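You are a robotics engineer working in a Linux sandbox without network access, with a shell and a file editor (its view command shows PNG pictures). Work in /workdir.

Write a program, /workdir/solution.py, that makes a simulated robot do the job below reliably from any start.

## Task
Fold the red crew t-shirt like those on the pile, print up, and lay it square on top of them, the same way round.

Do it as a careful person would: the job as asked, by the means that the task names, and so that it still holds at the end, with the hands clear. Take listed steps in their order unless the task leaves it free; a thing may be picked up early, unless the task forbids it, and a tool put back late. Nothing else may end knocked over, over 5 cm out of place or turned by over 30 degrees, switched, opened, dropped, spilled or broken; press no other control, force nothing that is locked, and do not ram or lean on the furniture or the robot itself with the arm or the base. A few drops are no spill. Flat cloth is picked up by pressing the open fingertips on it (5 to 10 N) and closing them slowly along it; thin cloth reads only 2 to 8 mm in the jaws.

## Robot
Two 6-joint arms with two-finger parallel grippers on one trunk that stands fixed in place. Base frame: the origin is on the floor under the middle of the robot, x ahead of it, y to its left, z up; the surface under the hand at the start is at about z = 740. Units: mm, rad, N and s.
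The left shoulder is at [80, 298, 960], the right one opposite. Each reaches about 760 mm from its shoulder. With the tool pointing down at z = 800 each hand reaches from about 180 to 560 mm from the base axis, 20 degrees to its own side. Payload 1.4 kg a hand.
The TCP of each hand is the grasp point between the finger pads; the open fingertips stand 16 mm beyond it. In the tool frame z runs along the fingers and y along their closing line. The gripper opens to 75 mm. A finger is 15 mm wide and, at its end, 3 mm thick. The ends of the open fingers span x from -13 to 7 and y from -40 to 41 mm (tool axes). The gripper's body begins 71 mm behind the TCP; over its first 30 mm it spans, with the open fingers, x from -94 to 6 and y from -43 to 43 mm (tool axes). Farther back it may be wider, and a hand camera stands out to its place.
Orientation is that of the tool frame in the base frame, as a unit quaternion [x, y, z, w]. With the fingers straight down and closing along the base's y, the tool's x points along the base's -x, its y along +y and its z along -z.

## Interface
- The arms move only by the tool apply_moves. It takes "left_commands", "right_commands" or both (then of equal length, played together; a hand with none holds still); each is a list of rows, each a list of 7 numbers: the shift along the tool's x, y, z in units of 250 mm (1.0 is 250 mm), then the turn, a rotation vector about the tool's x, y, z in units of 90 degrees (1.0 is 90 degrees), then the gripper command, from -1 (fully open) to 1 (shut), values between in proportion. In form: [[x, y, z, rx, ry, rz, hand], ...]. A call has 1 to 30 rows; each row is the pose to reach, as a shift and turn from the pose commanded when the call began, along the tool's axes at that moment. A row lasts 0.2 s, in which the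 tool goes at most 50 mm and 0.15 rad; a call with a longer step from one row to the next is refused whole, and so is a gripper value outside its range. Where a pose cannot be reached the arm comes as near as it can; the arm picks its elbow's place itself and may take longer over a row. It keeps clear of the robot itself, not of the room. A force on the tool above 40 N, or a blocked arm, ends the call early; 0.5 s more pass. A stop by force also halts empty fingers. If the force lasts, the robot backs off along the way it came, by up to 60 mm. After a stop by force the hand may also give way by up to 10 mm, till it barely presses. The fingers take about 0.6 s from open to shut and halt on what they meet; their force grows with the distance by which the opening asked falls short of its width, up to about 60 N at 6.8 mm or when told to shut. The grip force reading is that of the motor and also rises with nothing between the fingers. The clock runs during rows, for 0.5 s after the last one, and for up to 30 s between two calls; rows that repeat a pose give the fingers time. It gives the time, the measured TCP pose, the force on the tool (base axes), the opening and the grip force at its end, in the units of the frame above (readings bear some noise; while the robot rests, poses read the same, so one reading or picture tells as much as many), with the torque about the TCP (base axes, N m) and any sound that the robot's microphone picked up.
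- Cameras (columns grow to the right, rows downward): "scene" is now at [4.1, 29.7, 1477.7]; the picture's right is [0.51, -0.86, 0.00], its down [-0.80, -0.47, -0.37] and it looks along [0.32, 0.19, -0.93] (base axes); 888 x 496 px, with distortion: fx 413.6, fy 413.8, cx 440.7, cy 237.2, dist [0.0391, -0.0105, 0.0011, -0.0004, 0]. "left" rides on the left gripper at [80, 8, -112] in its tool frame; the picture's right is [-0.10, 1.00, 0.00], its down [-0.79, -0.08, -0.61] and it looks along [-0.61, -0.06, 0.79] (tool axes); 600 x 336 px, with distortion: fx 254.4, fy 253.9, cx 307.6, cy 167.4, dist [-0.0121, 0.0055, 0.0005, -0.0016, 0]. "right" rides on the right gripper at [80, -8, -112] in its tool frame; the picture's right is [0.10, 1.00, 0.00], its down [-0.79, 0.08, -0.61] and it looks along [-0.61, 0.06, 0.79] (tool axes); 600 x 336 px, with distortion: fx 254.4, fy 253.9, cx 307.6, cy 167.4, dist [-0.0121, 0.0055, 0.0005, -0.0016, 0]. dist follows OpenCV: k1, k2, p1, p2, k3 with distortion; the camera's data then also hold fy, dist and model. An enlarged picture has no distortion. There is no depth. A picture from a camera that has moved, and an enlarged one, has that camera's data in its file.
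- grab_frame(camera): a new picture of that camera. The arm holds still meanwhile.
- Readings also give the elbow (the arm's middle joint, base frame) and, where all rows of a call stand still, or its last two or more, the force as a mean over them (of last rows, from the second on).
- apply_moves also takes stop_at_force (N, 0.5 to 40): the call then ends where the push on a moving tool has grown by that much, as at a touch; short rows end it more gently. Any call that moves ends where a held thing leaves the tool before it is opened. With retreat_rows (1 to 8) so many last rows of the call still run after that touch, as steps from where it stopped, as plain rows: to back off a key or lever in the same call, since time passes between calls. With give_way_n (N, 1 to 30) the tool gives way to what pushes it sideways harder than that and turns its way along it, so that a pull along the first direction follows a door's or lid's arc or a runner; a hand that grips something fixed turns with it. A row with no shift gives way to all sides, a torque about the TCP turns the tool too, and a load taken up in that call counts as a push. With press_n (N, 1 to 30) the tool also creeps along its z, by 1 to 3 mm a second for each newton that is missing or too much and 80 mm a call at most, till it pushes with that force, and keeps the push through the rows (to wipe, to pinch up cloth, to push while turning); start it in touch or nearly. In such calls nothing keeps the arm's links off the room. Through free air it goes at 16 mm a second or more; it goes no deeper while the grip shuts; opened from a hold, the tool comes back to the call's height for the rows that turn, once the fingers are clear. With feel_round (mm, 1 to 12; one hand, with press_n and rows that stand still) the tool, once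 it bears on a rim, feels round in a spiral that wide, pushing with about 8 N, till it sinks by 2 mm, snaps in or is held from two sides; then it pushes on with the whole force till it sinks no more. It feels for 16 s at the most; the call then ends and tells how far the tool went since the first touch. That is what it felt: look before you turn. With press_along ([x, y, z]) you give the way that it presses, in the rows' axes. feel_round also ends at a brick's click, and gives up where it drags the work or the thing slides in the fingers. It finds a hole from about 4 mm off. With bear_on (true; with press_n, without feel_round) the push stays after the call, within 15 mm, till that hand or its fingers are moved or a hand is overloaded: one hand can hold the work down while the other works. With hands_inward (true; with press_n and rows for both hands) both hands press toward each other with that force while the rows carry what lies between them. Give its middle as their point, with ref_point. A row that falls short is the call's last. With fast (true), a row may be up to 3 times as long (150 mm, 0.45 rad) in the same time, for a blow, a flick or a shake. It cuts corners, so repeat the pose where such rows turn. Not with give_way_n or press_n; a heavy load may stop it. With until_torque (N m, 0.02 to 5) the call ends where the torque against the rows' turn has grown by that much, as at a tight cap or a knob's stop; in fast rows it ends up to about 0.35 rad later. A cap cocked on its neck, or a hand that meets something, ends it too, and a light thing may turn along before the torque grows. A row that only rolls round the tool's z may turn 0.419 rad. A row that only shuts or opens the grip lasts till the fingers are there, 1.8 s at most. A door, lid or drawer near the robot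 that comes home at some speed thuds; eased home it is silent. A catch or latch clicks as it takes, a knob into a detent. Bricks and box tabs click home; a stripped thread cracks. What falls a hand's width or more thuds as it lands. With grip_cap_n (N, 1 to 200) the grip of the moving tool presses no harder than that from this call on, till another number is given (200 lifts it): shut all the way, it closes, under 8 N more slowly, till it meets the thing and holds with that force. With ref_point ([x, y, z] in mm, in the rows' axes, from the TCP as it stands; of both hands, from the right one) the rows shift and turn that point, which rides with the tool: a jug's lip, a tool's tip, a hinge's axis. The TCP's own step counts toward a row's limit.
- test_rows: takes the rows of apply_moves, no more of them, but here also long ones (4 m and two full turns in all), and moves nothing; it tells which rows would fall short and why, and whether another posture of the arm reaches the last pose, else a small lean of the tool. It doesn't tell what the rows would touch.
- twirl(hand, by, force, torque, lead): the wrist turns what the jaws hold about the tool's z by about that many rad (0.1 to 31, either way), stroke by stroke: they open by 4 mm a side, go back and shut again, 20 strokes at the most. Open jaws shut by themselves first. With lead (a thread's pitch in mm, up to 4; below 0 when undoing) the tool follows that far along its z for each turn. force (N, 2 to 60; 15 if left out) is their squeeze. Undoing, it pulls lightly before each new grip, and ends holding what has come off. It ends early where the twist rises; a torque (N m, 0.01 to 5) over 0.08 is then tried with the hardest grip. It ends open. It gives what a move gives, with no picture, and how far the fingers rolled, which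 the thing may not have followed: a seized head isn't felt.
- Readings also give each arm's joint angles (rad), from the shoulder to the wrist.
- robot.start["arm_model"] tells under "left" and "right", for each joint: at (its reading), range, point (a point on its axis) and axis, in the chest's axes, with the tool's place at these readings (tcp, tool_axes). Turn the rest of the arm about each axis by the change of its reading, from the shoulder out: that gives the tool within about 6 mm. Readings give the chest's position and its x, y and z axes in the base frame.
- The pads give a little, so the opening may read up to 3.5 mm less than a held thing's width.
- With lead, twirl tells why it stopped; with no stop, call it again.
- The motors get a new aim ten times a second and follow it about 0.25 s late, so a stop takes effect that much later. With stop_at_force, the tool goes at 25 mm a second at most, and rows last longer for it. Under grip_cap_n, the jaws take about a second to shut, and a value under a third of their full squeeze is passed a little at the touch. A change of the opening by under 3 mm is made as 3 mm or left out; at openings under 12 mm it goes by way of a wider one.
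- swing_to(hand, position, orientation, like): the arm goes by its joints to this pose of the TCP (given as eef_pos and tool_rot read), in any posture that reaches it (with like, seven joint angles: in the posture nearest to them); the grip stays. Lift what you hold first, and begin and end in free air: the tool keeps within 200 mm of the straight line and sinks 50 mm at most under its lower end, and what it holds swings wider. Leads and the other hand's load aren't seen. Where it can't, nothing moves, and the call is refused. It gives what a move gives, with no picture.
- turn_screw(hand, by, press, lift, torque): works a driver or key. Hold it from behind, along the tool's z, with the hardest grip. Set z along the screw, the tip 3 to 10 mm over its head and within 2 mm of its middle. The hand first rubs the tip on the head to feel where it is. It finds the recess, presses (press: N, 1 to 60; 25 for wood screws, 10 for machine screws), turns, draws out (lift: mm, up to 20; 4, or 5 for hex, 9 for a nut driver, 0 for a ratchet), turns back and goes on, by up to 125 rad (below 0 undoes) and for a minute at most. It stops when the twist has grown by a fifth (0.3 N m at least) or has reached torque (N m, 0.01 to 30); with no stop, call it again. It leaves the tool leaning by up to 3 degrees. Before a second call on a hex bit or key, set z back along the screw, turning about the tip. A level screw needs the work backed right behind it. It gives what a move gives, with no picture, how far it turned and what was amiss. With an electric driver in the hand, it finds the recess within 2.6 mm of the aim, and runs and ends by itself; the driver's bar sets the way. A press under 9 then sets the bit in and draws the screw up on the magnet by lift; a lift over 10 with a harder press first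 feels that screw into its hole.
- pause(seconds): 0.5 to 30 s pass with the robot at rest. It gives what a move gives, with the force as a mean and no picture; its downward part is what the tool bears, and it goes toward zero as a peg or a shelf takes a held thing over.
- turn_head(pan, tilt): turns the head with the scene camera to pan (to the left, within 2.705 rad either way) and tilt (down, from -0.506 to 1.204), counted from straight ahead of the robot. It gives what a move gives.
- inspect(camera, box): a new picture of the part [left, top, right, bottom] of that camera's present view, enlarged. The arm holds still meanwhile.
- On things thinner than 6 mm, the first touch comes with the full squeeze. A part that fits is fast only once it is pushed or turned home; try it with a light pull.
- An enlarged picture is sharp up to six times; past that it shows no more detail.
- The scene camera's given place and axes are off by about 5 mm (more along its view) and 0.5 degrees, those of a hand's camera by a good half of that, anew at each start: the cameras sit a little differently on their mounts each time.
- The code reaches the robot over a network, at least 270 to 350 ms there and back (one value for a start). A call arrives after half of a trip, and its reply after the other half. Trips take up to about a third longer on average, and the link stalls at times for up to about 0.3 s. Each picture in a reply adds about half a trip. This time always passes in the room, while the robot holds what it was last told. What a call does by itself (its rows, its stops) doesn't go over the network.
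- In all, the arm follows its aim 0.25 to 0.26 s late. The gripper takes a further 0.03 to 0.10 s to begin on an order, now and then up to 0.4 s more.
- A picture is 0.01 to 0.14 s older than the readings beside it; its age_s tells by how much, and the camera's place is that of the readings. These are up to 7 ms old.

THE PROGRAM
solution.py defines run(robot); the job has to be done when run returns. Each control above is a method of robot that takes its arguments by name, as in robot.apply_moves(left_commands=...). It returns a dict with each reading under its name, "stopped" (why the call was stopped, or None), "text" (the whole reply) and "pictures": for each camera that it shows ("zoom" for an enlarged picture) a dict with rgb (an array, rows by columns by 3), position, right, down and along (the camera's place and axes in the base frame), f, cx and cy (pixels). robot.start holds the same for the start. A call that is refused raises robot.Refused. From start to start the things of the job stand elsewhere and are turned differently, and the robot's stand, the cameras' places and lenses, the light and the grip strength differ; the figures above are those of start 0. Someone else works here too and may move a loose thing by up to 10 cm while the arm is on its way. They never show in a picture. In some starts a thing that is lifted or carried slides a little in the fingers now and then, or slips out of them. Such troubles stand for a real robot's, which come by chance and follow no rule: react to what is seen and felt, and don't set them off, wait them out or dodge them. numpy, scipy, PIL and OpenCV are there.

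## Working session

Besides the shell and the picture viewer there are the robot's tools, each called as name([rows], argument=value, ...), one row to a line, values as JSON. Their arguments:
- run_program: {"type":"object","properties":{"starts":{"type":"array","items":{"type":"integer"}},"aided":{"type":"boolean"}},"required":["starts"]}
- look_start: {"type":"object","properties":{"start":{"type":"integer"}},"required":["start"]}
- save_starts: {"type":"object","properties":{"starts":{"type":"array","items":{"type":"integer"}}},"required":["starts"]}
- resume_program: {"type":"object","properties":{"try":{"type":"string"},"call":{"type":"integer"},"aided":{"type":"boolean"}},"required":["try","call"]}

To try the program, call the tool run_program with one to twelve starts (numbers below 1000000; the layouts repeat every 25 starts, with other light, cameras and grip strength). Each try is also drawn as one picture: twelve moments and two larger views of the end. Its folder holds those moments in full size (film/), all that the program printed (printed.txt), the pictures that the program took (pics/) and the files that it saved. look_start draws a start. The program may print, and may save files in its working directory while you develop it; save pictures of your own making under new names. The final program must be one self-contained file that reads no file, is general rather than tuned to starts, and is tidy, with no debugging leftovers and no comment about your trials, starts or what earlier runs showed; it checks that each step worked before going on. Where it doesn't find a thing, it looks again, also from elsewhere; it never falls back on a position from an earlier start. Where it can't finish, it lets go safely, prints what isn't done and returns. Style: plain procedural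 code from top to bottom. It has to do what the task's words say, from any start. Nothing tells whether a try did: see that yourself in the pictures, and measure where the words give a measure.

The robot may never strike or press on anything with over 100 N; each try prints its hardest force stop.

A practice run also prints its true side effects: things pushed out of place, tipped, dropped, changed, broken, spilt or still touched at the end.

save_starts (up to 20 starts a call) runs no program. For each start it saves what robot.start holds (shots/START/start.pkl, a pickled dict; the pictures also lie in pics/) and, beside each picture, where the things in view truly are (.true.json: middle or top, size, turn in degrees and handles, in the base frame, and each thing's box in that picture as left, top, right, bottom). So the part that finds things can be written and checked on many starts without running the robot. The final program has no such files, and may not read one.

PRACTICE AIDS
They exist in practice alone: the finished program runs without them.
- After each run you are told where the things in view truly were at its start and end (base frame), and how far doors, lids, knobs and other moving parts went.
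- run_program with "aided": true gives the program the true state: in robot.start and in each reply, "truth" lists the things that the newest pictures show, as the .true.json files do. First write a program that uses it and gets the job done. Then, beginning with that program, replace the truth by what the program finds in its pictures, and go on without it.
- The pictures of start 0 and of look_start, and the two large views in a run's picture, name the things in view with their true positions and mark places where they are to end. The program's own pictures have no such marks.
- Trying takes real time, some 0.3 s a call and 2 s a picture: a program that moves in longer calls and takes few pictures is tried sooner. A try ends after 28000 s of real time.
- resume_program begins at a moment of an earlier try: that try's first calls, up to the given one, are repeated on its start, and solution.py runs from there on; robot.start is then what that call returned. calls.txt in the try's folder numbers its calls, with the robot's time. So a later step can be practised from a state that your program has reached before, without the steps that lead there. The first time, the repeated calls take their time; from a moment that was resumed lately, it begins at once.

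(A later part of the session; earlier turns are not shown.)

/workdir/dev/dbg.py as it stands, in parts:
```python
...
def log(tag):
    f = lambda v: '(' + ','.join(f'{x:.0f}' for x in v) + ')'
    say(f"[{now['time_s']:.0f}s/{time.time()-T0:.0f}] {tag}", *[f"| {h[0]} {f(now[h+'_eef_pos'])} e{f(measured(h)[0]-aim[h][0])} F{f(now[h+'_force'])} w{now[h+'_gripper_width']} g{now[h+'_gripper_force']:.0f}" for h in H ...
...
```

View /tmp/b.png

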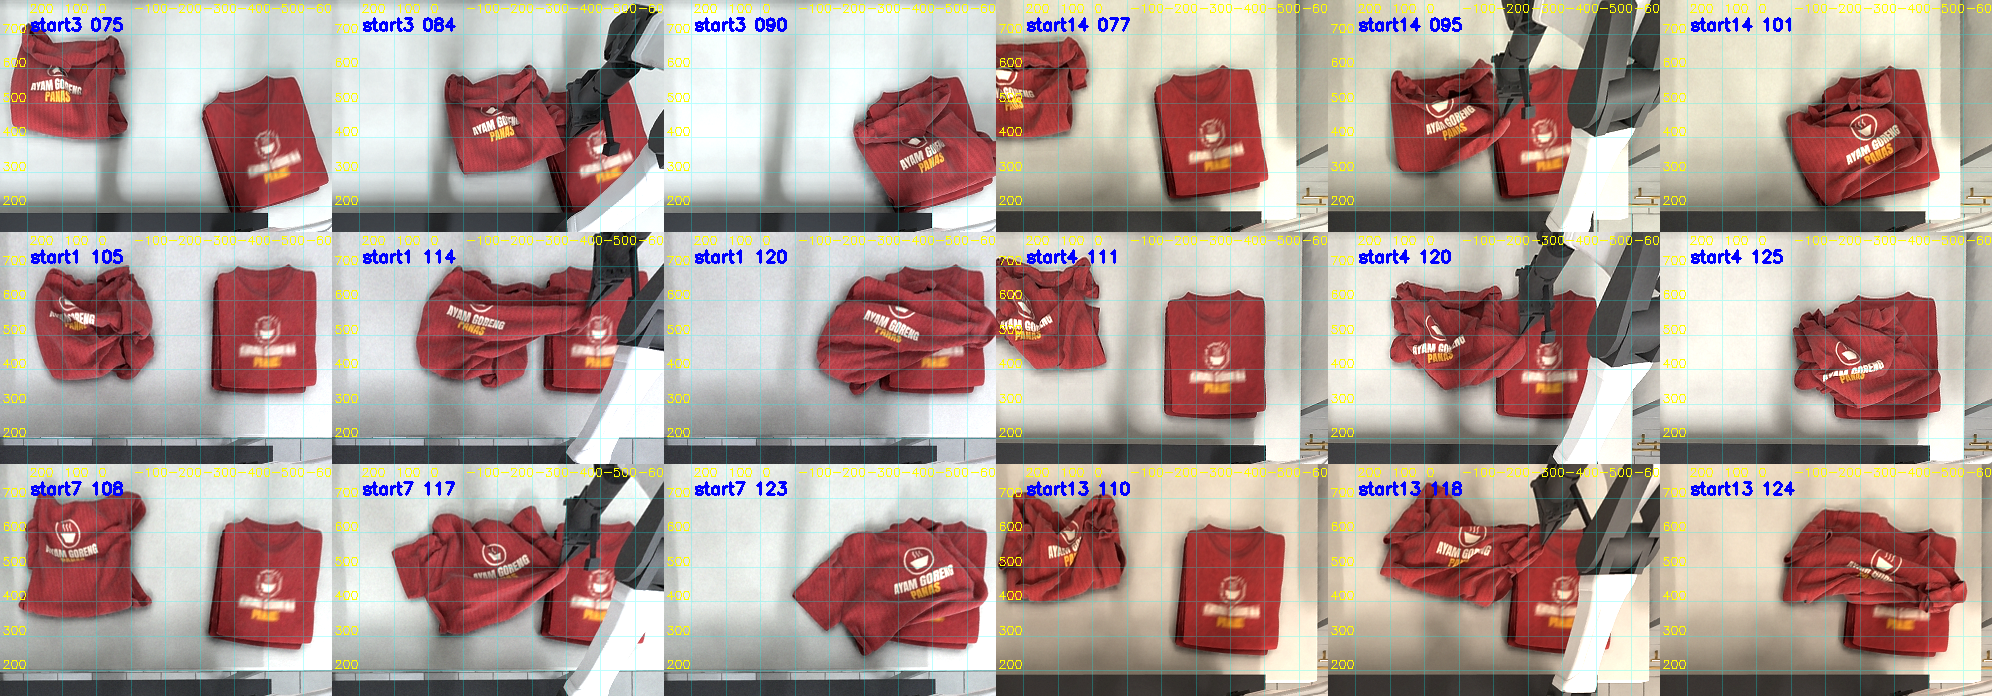

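View /tmp/a.png

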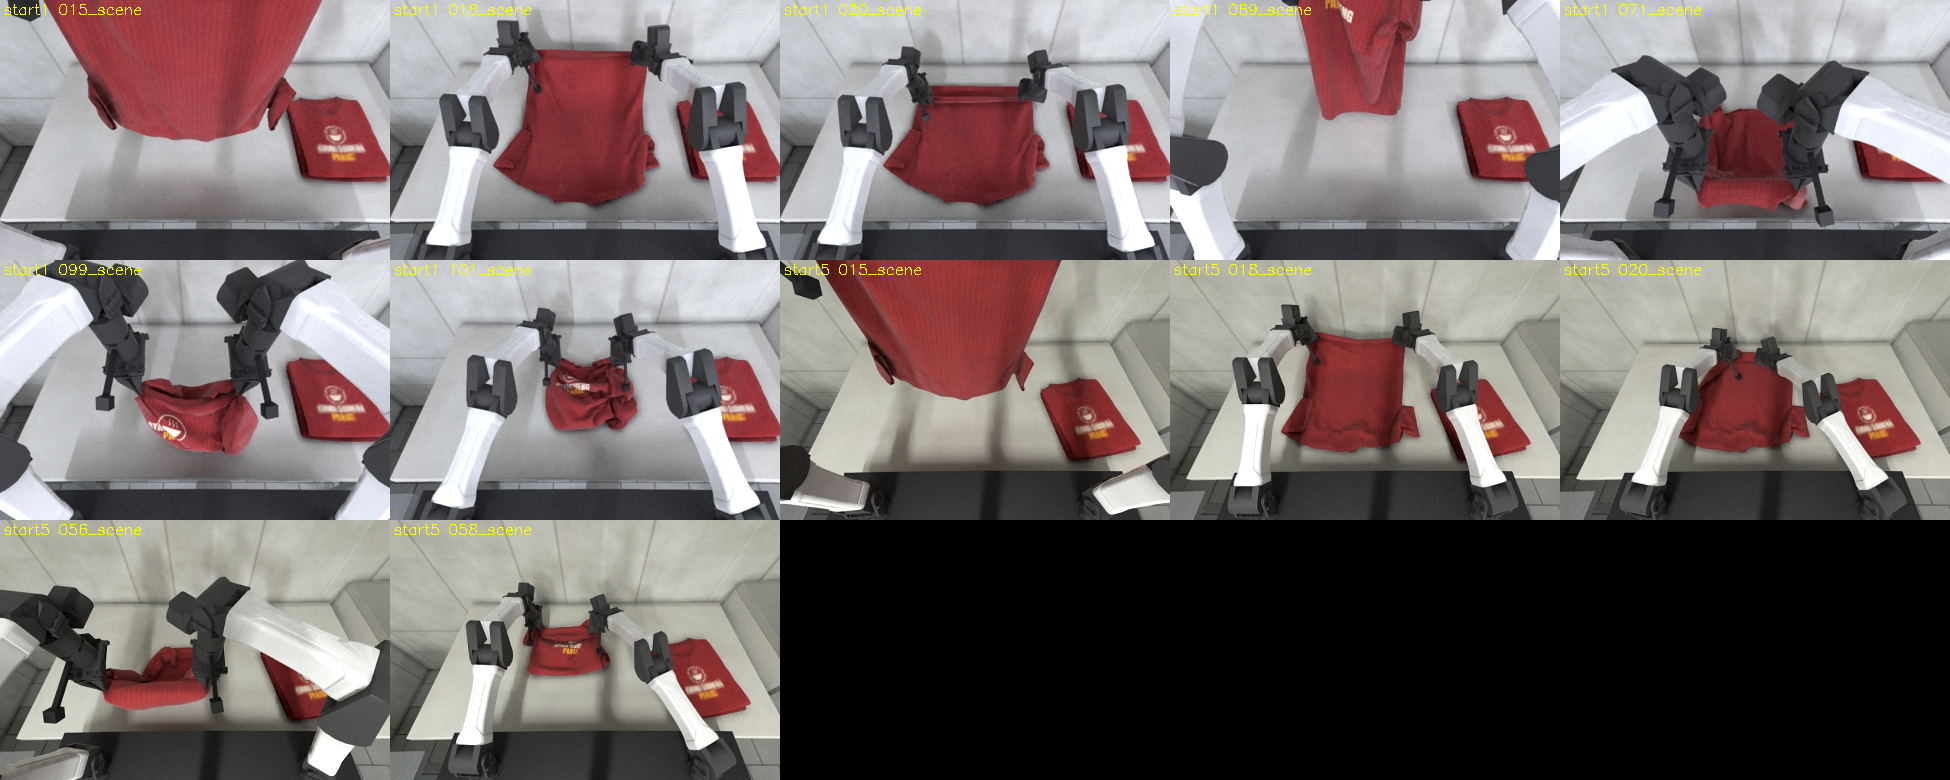

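```bash
cd /workdir; python3 - <<'E'
import re,glob
for run in ('006','007'):
  print(run)
  for d in sorted(glob.glob(f'runs/{run}_start*')):
    L=open(d+'/log.txt').read().split('\n'); out=[]
    t=None
    for l in L:
        m=re.match(r'\[(\d+)s/\d+\] (\w+)',l)
        if not m: continue
        if m[2]=='hover': t=int(m[1])
        if m[2]=='closed':
            w=[x for x in re.findall(r'F\([^)]*,(-?\d+)\) w([\d.]+) g(\d+)',l) if float(x[1])<15]
            out.append(f"{int(m[1])-t}s:"+'|'.join(f'{b}/{c}' for a,b,c in w))
    print(d[-7:],' '.join(out))
E
grep -E "pressed|closed" -B1 runs/002_start0/printed.txt runs/003_start0/printed.txt | cut -c1-250 | head -20
```

```text
006
_start0 6s:4.4/36|4.4/60
_start1 8s:3.8/16|4.3/58 4s:3.1/39|0.0/43 4s:3.4/48|0.0/43
start11 5s:4.5/40|5.7/38
start13 5s:4.8/40|5.3/38 5s:2.5/45|2.2/54 8s:0.0/30|2.2/54
start18 5s:3.8/38|5.3/36 5s:2.3/50|0.0/46 4s:0.0/46|0.0/47
_start2 4s:3.8/59|4.7/59
_start3 4s:3.4/50|7.1/27 4s:2.8/31|2.0/51 4s:2.0/50|2.0/49 4s:0.0/29|2.8/49 9s:0.1/0|4.1/10
_start4 4s:3.6/58|5.6/58 13s:2.5/54|0.0/0 9s:8.3/7|0.0/0
_start5 4s:3.0/56|4.0/56 8s:2.5/54|0.0/29 4s:2.5/57|0.0/28
_start7 5s:5.0/59|4.2/58 4s:2.8/59|2.5/59 4s:2.0/53|2.5/59 5s:1.1/38|3.1/51 9s:2.8/11|3.6/10
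_start8 8s:3.4/46|2.8/17
_start9 5s:3.3/35|4.3/51
007
_start0 9s:4.7/11|4.4/13 9s:3.6/12|3.6/11 13s:3.6/16 10s:3.1/18|4.2/36
_start1 9s:4.8/12|4.6/11 13s:4.3/58|2.4/7 13s:4.3/18 14s:4.3/58|2.6/8 14s:3.1/12|2.4/10 14s:2.9/10|4.3/59 13s:3.8/13
start10 9s:3.7/9|4.4/12 14s:2.7/17|3.7/15 9s:2.7/7|3.7/54 14s:3.1/22|3.4/54
start13 10s:4.8/20|4.2/59 9s:2.7/26|2.0/59 10s:3.4/24|3.5/9 14s:3.5/10|3.6/41 14s:2.9/11|4.3/15 10s:2.2/59|2.9/16 4s:4.1/59
start14 6s:4.3/52|1.9/52 10s:2.7/13|3.1/16 8s:3.3/8 14s:4.8/16|3.6/14 4s:0.0/39 1s: 8s:8.4/8
_start2 5s:5.0/59|2.5/59 4s:2.8/60
_start3 10s:5.0/12|3.4/9 10s:3.4/50|3.4/15 13s:2.2/10 13s:5.0/50|4.9/14 4s:5.2/50
_start4 9s:4.7/58|4.3/11 14s:4.3/19|3.8/10 13s:3.8/20|3.1/10 9s:2.3/31|4.1/22 9s:3.8/58|2.5/10 6s:7.2/35|4.1/58 8s:3.6/13
_start5 10s:4.5/11|4.0/9 8s:4.0/21|2.0/56 6s:4.2/35|3.8/57 4s:6.5/56
_start7 10s:3.6/10|2.0/59 14s:3.4/13|3.4/21 13s:3.4/12|3.4/15 10s:3.9/17|2.8/40 5s:4.5/59|6.2/41 5s:5.0/48|6.2/49 8s:4.2/19
_start8 9s:6.4/19|4.8/10 5s:2.8/54|1.8/53 9s:4.2/54|4.0/14 9s:4.2/54|3.8/10 4s:0.0/42|0.0/41 5s:0.0/41|0.0/41 4s:0.0/41|0.0/39 4s:0.0/42|0.0/38
_start9 10s:5.6/7|4.3/51 9s:3.0/51|3.6/17 13s:4.3/51|3.6/16 5s:4.0/51|4.0/33 5s:0.0/39|0.0/39 5s:0.0/39|0.0/40 4s:0.0/39|0.0/37 5s:0.0/35|0.0/40
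runs/003_start0/printed.txt-   extra {'left_mean force': [0.72, 0.0, 3.82], 'right_mean force': [-0.97, -0.82, 3.82]}
runs/003_start0/printed.txt:[9s/34] pressed  | l [250.4, 275.4, 760.1] F[2.5, 0.7, 5.4] w49.9 g0.0 | r [390.4, -63.2, 765.1] F[-0.1, -0.3, 4.8] w49.9 g0.1 
--
runs/003_start0/printed.txt-   extra {'left_mean force': [1.76, 0.22, 8.67], 'right_mean force': [-0.42, 0.73, 8.07]}
runs/003_start0/printed.txt:[18s/123] closed  | l [240.1, 277.6, 759.5] F[2.1, -0.1, 9.2] w5.2 g12.2 | r [388.7, -53.4, 763.6] F[-0.1, 1.1, 9.3] w6.5 g25.0 
```

```bash
cd /workdir; ls; ls dev; cat dev/lib.py
```

```text
__pycache__
dev
pics
runs
shots
solution.py
start0
dbg.py
e1.py
e2.py
e3.py
e4.py
fake.py
lib.py
lib0.py
lib3.py
mk.sh
mont.py
nth.py
t4.py
t_kin.py
t_vis.py
tops.py
tv.py
import cv2
import numpy as np
from scipy import ndimage
from scipy.spatial.transform import Rotation as Rot, Slerp

HANDS = ("left", "right")
SIDE = {"left": 1.0, "right": -1.0}
DOWN = np.diag([-1.0, 1.0, -1.0])
TIP = np.array([-3.0, 0.0, 16.0])
TABLE = 740.0
PILE_TOP = 779.0
CELL = 2.0
GRID = np.stack(np.meshgrid(np.arange(960.0, 100.0, -CELL), np.arange(820.0, -820.0, -CELL), indexing="ij"), -1)

now = {}
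aim = {}
grip = {}


# ---------------------------------------------------------------- geometry

def unit(v):
    return np.asarray(v, float) / max(np.linalg.norm(v), 1e-9)


def at(xy, z):
    return np.array([xy[0], xy[1], z], float)


def left_of(v):
    return np.array([-v[1], v[0]])


def angle_of(v):
    return float(np.degrees(np.arctan2(v[1], v[0])))


def heading(degrees):
    return np.array([np.cos(np.radians(degrees)), np.sin(np.radians(degrees))])


def wrap(degrees):
    return (degrees + 180.0) % 360.0 - 180.0


def from_shoulder(hand, p):
    return np.array([p[0] - 60.0, p[1] - 300.0 * SIDE[hand]])


def joints(hand, p, R):
    w = p - 166.2 * R[:, 2] - 44.0 * R[:, 0] - [60.0, 300.0 * SIDE[hand], 960.0]
    out = unit([w[0], w[1], 0.0])
    across = np.array([-out[1], out[0], 0.0])
    pitch = np.arctan2(-R[2, 2], R[:, 2] @ out)
    r, h = w @ out - 74.0 * np.cos(pitch) - 20.0, w[2] + 74.0 * np.sin(pitch)
    d = np.hypot(r, h)
    if d > 513.0:
        return None, (513.0 - d) / 100.0
    elbow = np.arccos(np.clip((264.0 ** 2 + 252.2 ** 2 - d * d) / (2 * 264.0 * 252.2), -1, 1))
    q2 = np.arctan2(r, h) - np.arccos(np.clip((264.0 ** 2 + d * d - 252.2 ** 2) / (2 * 264.0 * d), -1, 1))
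    q4 = pitch - (q2 - elbow + np.pi / 2) - 0.240
    q5 = np.arcsin(np.clip(R[:, 2] @ across, -1, 1))
    x0 = -np.sin(pitch) * out - [0, 0, np.cos(pitch)]
    q6 = np.arctan2(np.cross(x0, R[:, 0]) @ R[:, 2], x0 @ R[:, 0])
    q = np.array([np.arctan2(out[1], out[0]), q2, elbow + 0.0975, q4, q5, q6])
    room = min(2.059 - q2, q2 + 1.536, (513.0 - d) / 100.0, q[2] - 0.3, 1.536 - abs(q4), 1.536 - abs(q5), 2.059 - abs(q6),
               (w[:2] @ unit(from_shoulder(hand, p)) - 45.0) / 100.0)
    for offset, radius in (((80, 0, -112), 26), ((-44, 0, -135), 36), ((0, 45, -90), 10), ((0, -45, -90), 10)):
        part = p + R @ offset
        room = min(room, max(part[0] - 160 - radius, abs(part[1]) - 420 - radius, part[2] - 900 - radius) / 100.0)
    return q, room


def tool(hand, p, yaw, lean, level):
    """Tool axes for fingers turned by yaw and leaning away from the shoulder; level keeps both tips at one height."""
    bearing = angle_of(from_shoulder(hand, p))
    yaw = bearing + np.clip(yaw - bearing, -112.0, 112.0)
    way = yaw if level else bearing
    return Rot.from_euler("ZYZ", [way, -lean, yaw - way], degrees=True).as_matrix() @ DOWN


def pose(hand, p, yaw):
    """The most upright carrying pose that the arm reaches at p, and the room that it leaves."""
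    best = None
    for lean in sorted(range(-30, 150, 2), key=abs):
        R = tool(hand, p, yaw, lean, False)
        room = joints(hand, p - R @ TIP, R)[1]
        if best is None or room > best[1]:
            best = R, room
        if room > 0.07:
            break
    return best


def pinch_pose(hand, xy, yaw, surface):
    """Tool axes and yaw for a pinch at xy, as near to the given yaw as the arm's reach allows; None if out of reach."""
    bearing = angle_of(from_shoulder(hand, xy))
    options = []
    for turn in range(0, 121, 6):
        turned = yaw + np.clip(bearing - yaw, -turn, turn)
        options += [(turn + 0.6 * abs(lean), turned, lean, True) for lean in range(-26, 43, 2)]
        options += [(turn + 2.0 * abs(lean), turned, lean, False) for lean in range(-4, 9, 2)]
    for _, turned, lean, level in sorted(options):
        R = tool(hand, xy, turned, lean, level)
        p = at(xy, surface + 5) - R @ TIP
        if joints(hand, p, R)[1] > 0.05 and joints(hand, p + [0, 0, 58], R)[1] > 0.02:
            return R, turned
    return None


# ---------------------------------------------------------------- moving

def note(reply):
    now.update(reply)


def measured(hand):
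    return np.array(now[hand + "_eef_pos"], float), Rot.from_quat(now[hand + "_tool_rot"]).as_matrix()


def send(robot, rows, **options):
    """rows: hand -> list of (position, rotation, opening)."""
    count = len(next(iter(rows.values())))
    for first in range(0, count, 30):
        args = {}
        for hand, steps in rows.items():
            p0, R0 = aim[hand]
            part = steps[first:first + 30]
            args[hand + "_commands"] = [
                [*(R0.T @ (p - p0) / 250.0), *(Rot.from_matrix(R0.T @ R).as_rotvec() / (np.pi / 2)),
                 float(np.clip(1.0 - g / 37.5, -1, 1))] for p, R, g in part]
            aim[hand], grip[hand] = part[-1][:2], part[-1][2]
        reply = robot.apply_moves(**args, **options)
        note(reply)
        log_extra(reply)
        for hand in rows:
            if reply["stopped"] or any(key.startswith(hand + " hand") for key in reply):
                aim[hand] = measured(hand)
        if reply["stopped"]:
            return False
    return True


def move(robot, goals, step=45.0, opening=None, **options):
    """goals: hand -> list of (position, rotation); the same count for both hands."""
    rows = {hand: [] for hand in goals}
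    last = {hand: aim[hand] for hand in goals}
    for k in range(len(next(iter(goals.values())))):
        turns = {h: Rot.from_matrix(last[h][1].T @ goals[h][k][1]).as_rotvec() for h in goals}
        n = int(np.ceil(max(max(np.linalg.norm(goals[h][k][0] - last[h][0]) / step, np.linalg.norm(turns[h]) / 0.145, 1e-3) for h in goals)))
        for h in goals:
            for i in range(1, n + 1):
                rows[h].append((last[h][0] + (goals[h][k][0] - last[h][0]) * i / n,
                                last[h][1] @ Rot.from_rotvec(turns[h] * i / n).as_matrix(),
                                grip[h] if opening is None else opening))
            last[h] = goals[h][k]
    return send(robot, rows, **options)


def carry(robot, ways, step=40.0, opening=None, end=None):
    """Moves the hands together through their way points (x, y, z, yaw), leaning the tools only as far as needed."""
    tracks = {}
    for hand, way in ways.items():
        way = np.array([[*tip_of(hand), yaw_of(hand)], *way], float)
        fine = np.concatenate([np.linspace(a, b, 5)[1:] for a, b in zip(way, way[1:])])
        turns = [aim[hand][1]] + [pose(hand, w[:3], w[3])[0] for w in fine]
        if end:
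            turns[-1] = end[hand]
        tracks[hand] = np.vstack([way[0, :3], fine[:, :3]]) - np.array(turns) @ TIP, Rot.from_matrix(turns)
    cost = np.max([np.maximum(np.linalg.norm(np.diff(p, axis=0), axis=1) / step, (R[:-1].inv() * R[1:]).magnitude() / 0.145)
                   for p, R in tracks.values()], axis=0)
    clock = np.concatenate([[0.0], np.cumsum(cost + 1e-6)])
    ticks = np.linspace(0.0, clock[-1], int(np.ceil(clock[-1])) + 1)[1:]
    rows = {}
    for hand, (p, R) in tracks.items():
        places = np.stack([np.interp(ticks, clock, column) for column in p.T], 1)
        rows[hand] = [(place, turn, grip[hand] if opening is None else opening) for place, turn in zip(places, Slerp(clock, R)(ticks).as_matrix())]
    done = send(robot, rows)
    log('carry')
    return done


def tip_of(hand):
    return aim[hand][0] + aim[hand][1] @ TIP


def yaw_of(hand):
    p, R = aim[hand]
    upright = Rot.align_vectors([[0.0, 0.0, -1.0]], [R[:, 2]])[0].as_matrix() @ R
    bearing = angle_of(from_shoulder(hand, p))
    return bearing + wrap(angle_of(-upright[:2, 0]) - bearing)


def park(robot, hands=HANDS):
    ways = {}
    for hand in hands:
        p, s = tip_of(hand), SIDE[hand]
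        if np.linalg.norm(p - [120, s * 560, 984]) > 30:
            ways[hand] = [(np.clip(p[0], 280, 650), p[1], max(p[2], 884), yaw_of(hand)), (330, s * max(420, s * p[1]), 964, s * 30), (120, s * 560, 984, s * 60)]
    if ways:
        carry(robot, ways, step=49)
    for hand in hands:
        aim[hand] = measured(hand)


def pressed(hand, p, R, force):
    """The pose to command so that the soft joints press the fingertips down at (p, R) with that force."""
    q = joints(hand, p, R)[0]
    out = at(heading(np.degrees(q[0])), 0.0)
    shoulder = np.array([60.0, 300.0 * SIDE[hand], 960.0]) + 20.0 * out
    elbow = shoulder + 264.0 * (np.sin(q[1]) * out + [0.0, 0.0, np.cos(q[1])])
    tip = p + R @ TIP
    for pivot, stiffness in ((p - 166.0 * R[:, 2], 25e3), (elbow, 90e3), (shoulder, 90e3)):
        turn = Rot.from_rotvec(np.cross(tip - pivot, [0.0, 0.0, -force]) / stiffness).as_matrix()
        p, R = pivot + turn @ (p - pivot), turn @ R
    return p, R


def holds(hand):
    return now[hand + "_gripper_width"] > 0.7


def pinch(robot, spots, opening=42.0, surface=TABLE):
    """spots: hand -> (xy, yaw, the way into the cloth)"""
    for attempt in range(4):
        places = {h: xy + 6.0 * attempt * inward for h, (xy, _, inward) in spots.items()}
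        poses = {h: pinch_pose(h, places[h], spots[h][1], surface) for h in spots}
        say('pinch', {h: (places[h].round(), round(spots[h][1]), poses[h] and (round(poses[h][1]), round(np.degrees(np.arccos(-poses[h][0][2, 2] * .999999))))) for h in spots})
        if any(p is None for p in poses.values()):
            raise Failed("a place to pinch is out of reach")
        touch = {h: at(xy, surface + 3.0 + 6.0 * (np.linalg.norm(from_shoulder(h, xy)) / 620.0) ** 2) - poses[h][0] @ TIP for h, xy in places.items()}
        width = opening + 6.0 * attempt
        if attempt == 0:
            carry(robot, {h: [(max(places[h][0], 280), places[h][1], surface + 134, poses[h][1])] for h in spots}, step=49, opening=width)
        move(robot, {h: [(touch[h] + [0, 0, 55], poses[h][0])] for h in spots}, opening=width)
        log('hover')
        for h in spots: snap(robot, h)
        rows = {}
        for h in spots:
            R = poses[h][0]
            rows[h] = [(touch[h] + [0, 0, dz], R, width) for dz in (32, 17, 8, 2)]
            rows[h] += [(*pressed(h, touch[h], R, force), width) for force in (2.0, 4.5, 7.0, 9.0 + attempt)]
            rows[h] += [(*rows[h][-1][:2], width * share) for share in (0.5, 0.0)]
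        send(robot, rows)
        log('closed')
        move(robot, {h: [(touch[h] + [0, 0, 14], poses[h][0])] for h in spots}, step=20)
        log('raised')
        spots = {h: spots[h] for h in spots if not holds(h)}
        if not spots:
            return
    raise Failed("the fingers do not get hold of the cloth")


def let_go(robot, hands, opening=30.0):
    send(robot, {h: [(*aim[h], opening)] for h in hands})
    carry(robot, {h: [(*(tip_of(h) - 25 * aim[h][1][:, 2] + [0, 0, 35]), yaw_of(h))] for h in hands}, step=25)
    log('released')


# ---------------------------------------------------------------- seeing

def project(picture, points):
    d = points - picture["position"]
    depth = np.maximum(d @ picture["along"], 1.0)
    x, y = d @ picture["right"] / depth, d @ picture["down"] / depth
    if "dist" in picture:
        k1, k2, p1, p2, k3 = picture["dist"]
        r2 = np.minimum(x * x + y * y, 3.0)
        gain = 1 + k1 * r2 + k2 * r2 ** 2 + k3 * r2 ** 3
        x, y = x * gain + 2 * p1 * x * y + p2 * (r2 + 2 * x * x), y * gain + p1 * (r2 + 2 * y * y) + 2 * p2 * x * y
    return np.stack([picture["cx"] + picture["f"] * x, picture["cy"] + picture.get("fy", picture["f"]) * y], -1)


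def from_above(picture, z):
    pixels = project(picture, np.dstack([GRID, np.full(GRID.shape[:2], z)])).astype(np.float32)
    return cv2.remap(picture["rgb"], pixels[..., 0], pixels[..., 1], cv2.INTER_LINEAR).astype(np.float32)


def disc(radius):
    size = 2 * int(round(radius / CELL)) + 1
    return cv2.getStructuringElement(cv2.MORPH_ELLIPSE, (size, size))


def morph(mask, operation, radius):
    return cv2.morphologyEx(mask.astype(np.uint8), operation, disc(radius)) > 0


def colours(view):
    """Masks of the cloth and of the white and the yellow of its print."""
    r, g, b = np.moveaxis(cv2.GaussianBlur(view, (0, 0), 0.7) + 4.0, -1, 0)
    red = (r > 1.45 * g) & (r > 1.3 * b)
    cloth = morph(ndimage.binary_fill_holes(morph(red, cv2.MORPH_CLOSE, 4)), cv2.MORPH_OPEN, 4)
    if not cloth.any():
        return cloth, cloth, cloth
    ink = morph(cloth, cv2.MORPH_ERODE, 6) & (g > 0.58 * r) & (g > 1.9 * np.median(g[cloth]))
    return cloth, ink & (b > 0.68 * g), ink & (b < 0.58 * g)


def blobs(mask, least_area):
    labels, count = ndimage.label(mask)
    found = [labels == i + 1 for i in range(count)]
    return sorted((m for m in found if m.sum() * CELL ** 2 >= least_area), key=lambda m: -m.sum())


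def prints(white, yellow):
    """For each print in view, the middle of its round emblem and the direction towards the collar."""
    found = []
    for word in blobs(morph(yellow, cv2.MORPH_CLOSE, 8), 500):
        foot = GRID[word].mean(0)
        ink = GRID[white] - foot
        ink = ink[np.linalg.norm(ink, axis=1) < 145]
        if len(ink) < 200:
            continue
        up = unit(ink.mean(0))
        turns = angle_of(up) + np.arange(-25, 25.1, 0.5)
        sharpness = [np.square(ndimage.gaussian_filter1d(np.histogram(ink @ heading(t), 300, (-150, 150))[0].astype(float), 2)).sum() for t in turns]
        up = heading(turns[np.argmax(ndimage.gaussian_filter1d(sharpness, 3))])
        emblem = ink[ink @ up > 52]
        across = np.mean(np.percentile(emblem @ left_of(up), [3, 97])) if len(emblem) > 60 else 0.0
        found.append((foot + 90.0 * up + across * left_of(up), up))
    return found


def covered(mask, points):
    cells = np.round((GRID[0, 0] - points) / CELL).astype(int)
    inside = ((cells >= 0) & (cells < mask.shape)).all(-1)
    cells = np.clip(cells, 0, np.array(mask.shape) - 1)
    return mask[cells[..., 0], cells[..., 1]] & inside


def run_length(mask, start, way):
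    """How far the mask reaches from start in the given direction."""
    steps = np.arange(0.0, 900.0)
    lines = start + steps[None, :, None] * way + np.arange(-8, 9, 4)[:, None, None] * left_of(way)
    return float(np.median(np.argmin(covered(mask, lines), axis=1)))


def photo(robot, low=(150, -800), high=(900, 780)):
    """An enlarged head picture of that part of the table."""
    corners = np.array([[x, y, TABLE] for x in (low[0], high[0]) for y in (low[1], high[1])], float)
    pixels = project(now["head"], corners)
    size = now["head"]["rgb"].shape[1::-1]
    box = [*np.clip(pixels.min(0), 0, size), *np.clip(pixels.max(0), 0, size)]
    reply = robot.inspect(camera="scene", box=[int(v) for v in box])
    log_truth(reply)
    return reply["pictures"]["zoom"]


def find_pile(picture):
    """Middle of the pile's top face and the direction to its collar."""
    cloth, white, yellow = colours(from_above(picture, PILE_TOP))
    best = None
    for emblem, up in prints(white, yellow):
        heights = np.arange(-110.0, 111.0, 10.0)
        right = np.array([run_length(cloth, emblem + h * up, -left_of(up)) for h in heights])
        slope, reach = np.polyfit(heights, right, 1)
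        misfit = abs(reach - 137) + 3 * np.std(right - slope * heights) + 100 * abs(slope)
        if best is None or misfit < best[0]:
            along = unit(up - slope * left_of(up))
            far = np.mean([run_length(cloth, emblem + s * left_of(along), along) for s in (-110, 110)])
            best = misfit, emblem, along, reach, far, up
    say('pile', best)
    return None if best is None or best[0] > 45 else (best[1], best[2])


def rectangle(middle, up, half_length, half_width):
    return (np.abs((GRID - middle) @ up) <= half_length) & (np.abs((GRID - middle) @ left_of(up)) <= half_width)


def find_shirt(picture, pile):
    """The loose shirt's outline mask, and its print if that shows."""
    cloth, white, yellow = colours(from_above(picture, TABLE + 4))
    eye = picture["position"]
    corners = np.array([pile[0] + a * 192 * pile[1] + b * 150 * left_of(pile[1]) for a in (-1, 1) for b in (-1, 1)])
    shadow = eye[:2] + (corners - eye[:2]) * (eye[2] - TABLE) / (eye[2] - PILE_TOP)
    hidden = np.zeros(cloth.shape, np.uint8)
    cells = np.round((GRID[0, 0] - np.vstack([corners, shadow])) / CELL).astype(np.int32)[:, ::-1]
    cv2.fillConvexPoly(hidden, cv2.convexHull(cells), 1)
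    pieces = blobs(morph(cloth & (hidden == 0), cv2.MORPH_OPEN, 8), 20000)
    if not pieces:
        raise Failed("the shirt is not in view")
    shirt = morph(pieces[0], cv2.MORPH_DILATE, 8) & cloth & (hidden == 0)
    found = prints(white & shirt, yellow & shirt)
    return shirt, found[0] if found else None


class Failed(Exception):
    pass
```

```bash
cd /workdir; cat dev/dbg.py; cat dev/e3.py; cat dev/mk.sh
```

```text
import time
T0 = time.time()
P = {'close': (0.0,), 'span': 640}
def say(*a):
    with np.printoptions(precision=2, suppress=True):
        open('log.txt', 'a').write(' '.join(str(x) for x in a).replace('array', '').replace('np.float64', '') + '\n')
def log(tag):
    f = lambda v: '(' + ','.join(f'{x:.0f}' for x in v) + ')'
    say(f"[{now['time_s']:.0f}s/{time.time()-T0:.0f}] {tag}", *[f"| {h[0]} {f(now[h+'_eef_pos'])} e{f(measured(h)[0]-aim[h][0])} F{f(now[h+'_force'])} w{now[h+'_gripper_width']} g{now[h+'_gripper_force']:.0f}" for h in HANDS])
def log_extra(reply):
    extra = [k for k in reply if not k.startswith(('left_', 'right_', 'chest', 'head', 'time_s', 'text', 'stopped', 'pictures', 'truth', 'stops so')) and 'joints allow' not in k]
    if extra or reply['stopped']: say('   EXTRA', reply['stopped'], {k: reply[k] for k in extra})
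def log_truth(reply):
    for t in reply.get('truth') or []:
        if t['name'].startswith('red'): say('   truth', str({k: v for k, v in t.items() if k not in ('name', 'box', 'corners')}).replace('.0', '').replace("'", ''))
def snap(robot, camera='scene'):
    r = robot.grab_frame(camera=camera)
    if camera == 'scene': log_truth(r)

HALF = 140.0

def pile_edge(pile):
    return max((pile[0] + a * 190 * pile[1] + 150 * left_of(pile[1]))[1] for a in (-1, 1))

def shake_top(robot, pile, shirt, mark):
    emblem, up = mark
    points = GRID[morph(shirt, cv2.MORPH_OPEN, 10)]
    spots, local = {}, {}
    for h in HANDS:
        out = SIDE[h] * left_of(up)
        corner = points[np.argmax(points @ (out - 0.5 * up))]
        inner = corner + 28 * up - 60 * out
        spot = inner + (run_length(shirt, inner, out) - 20) * out
        spots[h] = spot, angle_of(up)
        local[h] = (spot - emblem) @ up, (spot - emblem) @ left_of(up)
    pinch(robot, spots, opening=56)
    middle = max(pile_edge(pile) + 270, 0)
    drop = 185 - np.mean([local[h][0] for h in HANDS])
    ways = {}
    for h in HANDS:
        y = middle + local[h][1] - np.mean([local[k][1] for k in HANDS]) - SIDE[h] * 8
        more = 185 - local[h][0] - drop
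        z = TABLE + more
        far = 700 - 0.5 * max(middle - 60, 0)
        ways[h] = [(aim[h][0][0] + 30, aim[h][0][1], TABLE + 120, 0), (560, y, z + drop - 60, 0), (far - 40, y, z + drop + 70, 0), (far, y, z + drop + 50, 0)]
        ways[h] += [(far - 20, y, z + drop - 10, 0), (far - 170, y, z + drop - 90, 0), (290, y, z + max(drop - 300, 90), 0), (max(650 - drop - more + 20, 215), y, TABLE + 35, 0)]
    carry(robot, {h: w[:4] for h, w in ways.items()})
    snap(robot)
    carry(robot, {h: w[4:] for h, w in ways.items()})
    let_go(robot, HANDS)
    park(robot)

def hang_by_shoulders(robot, pile, shirt, mark):
    emblem, up = mark
    spots = {}
    for h in HANDS:
        chest = emblem + SIDE[h] * HALF * left_of(up)
        top = run_length(shirt, chest, up)
        say('shoulder', h, top)
        spots[h] = chest + (top - 22) * up, angle_of(up)
    pinch(robot, spots)
    middle = max(pile_edge(pile) + 300, 30)
    ways = {}
    for h in HANDS:
        y = middle + SIDE[h] * (HALF - 8)
        ways[h] = [(aim[h][0][0] - 30, aim[h][0][1], TABLE + 130, 0), (450, y, 1200, 0), (360, y, 1470, 0), (290, y, 1470, 0), (320, y, 1400, 0), (480, y, 1290, 0), (660, y, 1130, 0)]
    carry(robot, {h: w[:4] for h, w in ways.items()})
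    snap(robot)
    carry(robot, {h: w[4:] for h, w in ways.items()})
    snap(robot)
    let_go(robot, ['left'])
    park(robot, ['left'])

def first_side(robot, pile, shirt):
    points = GRID[morph(shirt, cv2.MORPH_OPEN, 6)]
    corner = points[np.argmax(points @ [-1, -0.7])]
    hem = np.array([[corner[0] + 110 - run_length(shirt, corner + [110, d], np.array([-1.0, 0])), corner[1] + d] for d in (50, 88, 130)])
    say('hem', corner, hem.ravel())
    pinch(robot, {'left': (hem[1] + [20, 0], 15)})
    y = pile_edge(pile) + 55
    span = P['span']
    r, l = aim['right'][0], aim['left'][0]
    z = TABLE
    carry(robot, {'right': [(r[0], r[1], r[2], 0), (600, y, 1250, -45), (620, y, 1290, -85), (670, y, 1260, -90)],
                  'left': [(l[0] + 20, l[1] + 40, z + 130, 10), (420, y + span - 200, 1100, -30), (620, y + span, 1290, -75), (670, y + span, 1260, -75)]})
    snap(robot)
    way = lambda y, yaw: [(640, y, z + 440, yaw), (430, y, z + 215, yaw), (245, y, z + 28, yaw)]
    carry(robot, {'right': way(y, -90), 'left': way(y + span, -75)})
    ease(robot)
    let_go(robot, HANDS)
    park(robot)

def ease(robot):
    move(robot, {h: [(at(measured(h)[0], aim[h][0][2]), aim[h][1])] for h in HANDS})

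def second_side(robot, pile, shirt, mark):
    emblem, up = mark
    far = left_of(up)
    chest = emblem + HALF * far
    top = run_length(shirt, chest, up)
    length = run_length(shirt, emblem, -up)
    low = emblem - (length - 50) * up
    low = low + (2 * HALF - run_length(shirt, low, -far)) * far
    hem = low - (run_length(shirt, low, -up) - 20) * up
    say('second', 'top', top, 'length', length, 'near', run_length(shirt, emblem, -far), 'hem flap', run_length(shirt, low, far))
    pinch(robot, {'right': (chest + (top - 20) * up, angle_of(-up)), 'left': (hem, angle_of(-up))})
    start = {h: aim[h] for h in HANDS}
    ways = {h: [(*(aim[h][0][:2] - back * far), TABLE + high, yaw_of(h)) for back, high in ((20, 70), (150, 200), (235, 255), (225, 200), (150, 145), (0, 30))] for h in HANDS}
    carry(robot, {h: w[:3] for h, w in ways.items()}, step=35)
    snap(robot)
    carry(robot, {h: w[3:] for h, w in ways.items()}, step=35)
    let_go(robot, HANDS)
    park(robot)

def onto_pile(robot, pile, shirt, mark):
    emblem, up = mark
    far = left_of(up)
    waist = emblem - 172 * up
    a, b = run_length(shirt, waist, far), run_length(shirt, waist, -far)
    say('waist', a, b)
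    pinch(robot, {'left': (waist + (a - 16) * far, angle_of(up) + 45), 'right': (waist - (b - 16) * far, angle_of(up) + 62)}, opening=44)
    middle, along = pile
    corner = middle - 165 * along + (HALF - 14) * left_of(along)
    for turn in range(0, 60, 2):
        way = heading(angle_of(along) + turn)
        if pose('left', at(corner + 330 * way, PILE_TOP + 375), 30)[1] > 0.03:
            break
    say('turn', turn)
    width = a + b - 32
    ways = {}
    for h in HANDS:
        end = corner - (h == 'right') * width * left_of(way)
        p, yaw = aim[h][0], yaw_of(h)
        mid = np.array([430, 80]) + SIDE[h] * width / 2 * heading(45)
        ways[h] = [(p[0], p[1], TABLE + 200, yaw), (p[0], p[1], TABLE + 400, yaw), (*mid, TABLE + 440, yaw + 45), (*(np.array([480, -60]) + SIDE[h] * width / 2 * heading(90)), TABLE + 440, yaw + 90), (*(end + 330 * way), PILE_TOP + 385, yaw + 90),
                   (*(end + 325 * way), PILE_TOP + 345, yaw + 90), (*end, PILE_TOP + 35, yaw + 90)]
    carry(robot, {h: w[:2] for h, w in ways.items()}, step=30)
    snap(robot)
    carry(robot, {h: w[2:5] for h, w in ways.items()}, step=30)
    snap(robot)
    carry(robot, {h: w[5:] for h, w in ways.items()}, step=30)
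    let_go(robot, HANDS)
    park(robot)

def run(robot):
    note(robot.start)
    for h in HANDS:
        aim[h], grip[h] = measured(h), 75.0
    v = int(robot.start['pictures']['scene']['f'] * 10)
    P['close'] = (0.0,) if v % 2 else (0.5, 0.0)
    P['span'] = 640
    say(P)
    park(robot)
    robot.turn_head(pan=0.0, tilt=1.0)
    now['head'] = robot.grab_frame(camera='scene')['pictures']['scene']
    try:
        picture = photo(robot)
        pile = find_pile(picture)
        shake_top(robot, pile, *find_shirt(picture, pile))
        hang_by_shoulders(robot, pile, *find_shirt(photo(robot), pile))
        first_side(robot, pile, find_shirt(photo(robot), pile)[0])
        second_side(robot, pile, *find_shirt(photo(robot), pile))
        onto_pile(robot, pile, *find_shirt(photo(robot), pile))
        photo(robot)
    except Exception as e:
        import traceback; say(traceback.format_exc()); print(repr(e))
#!/bin/bash
cd /workdir; cat dev/lib.py "$@" > solution.py; python3 -m py_compile solution.py && date
```

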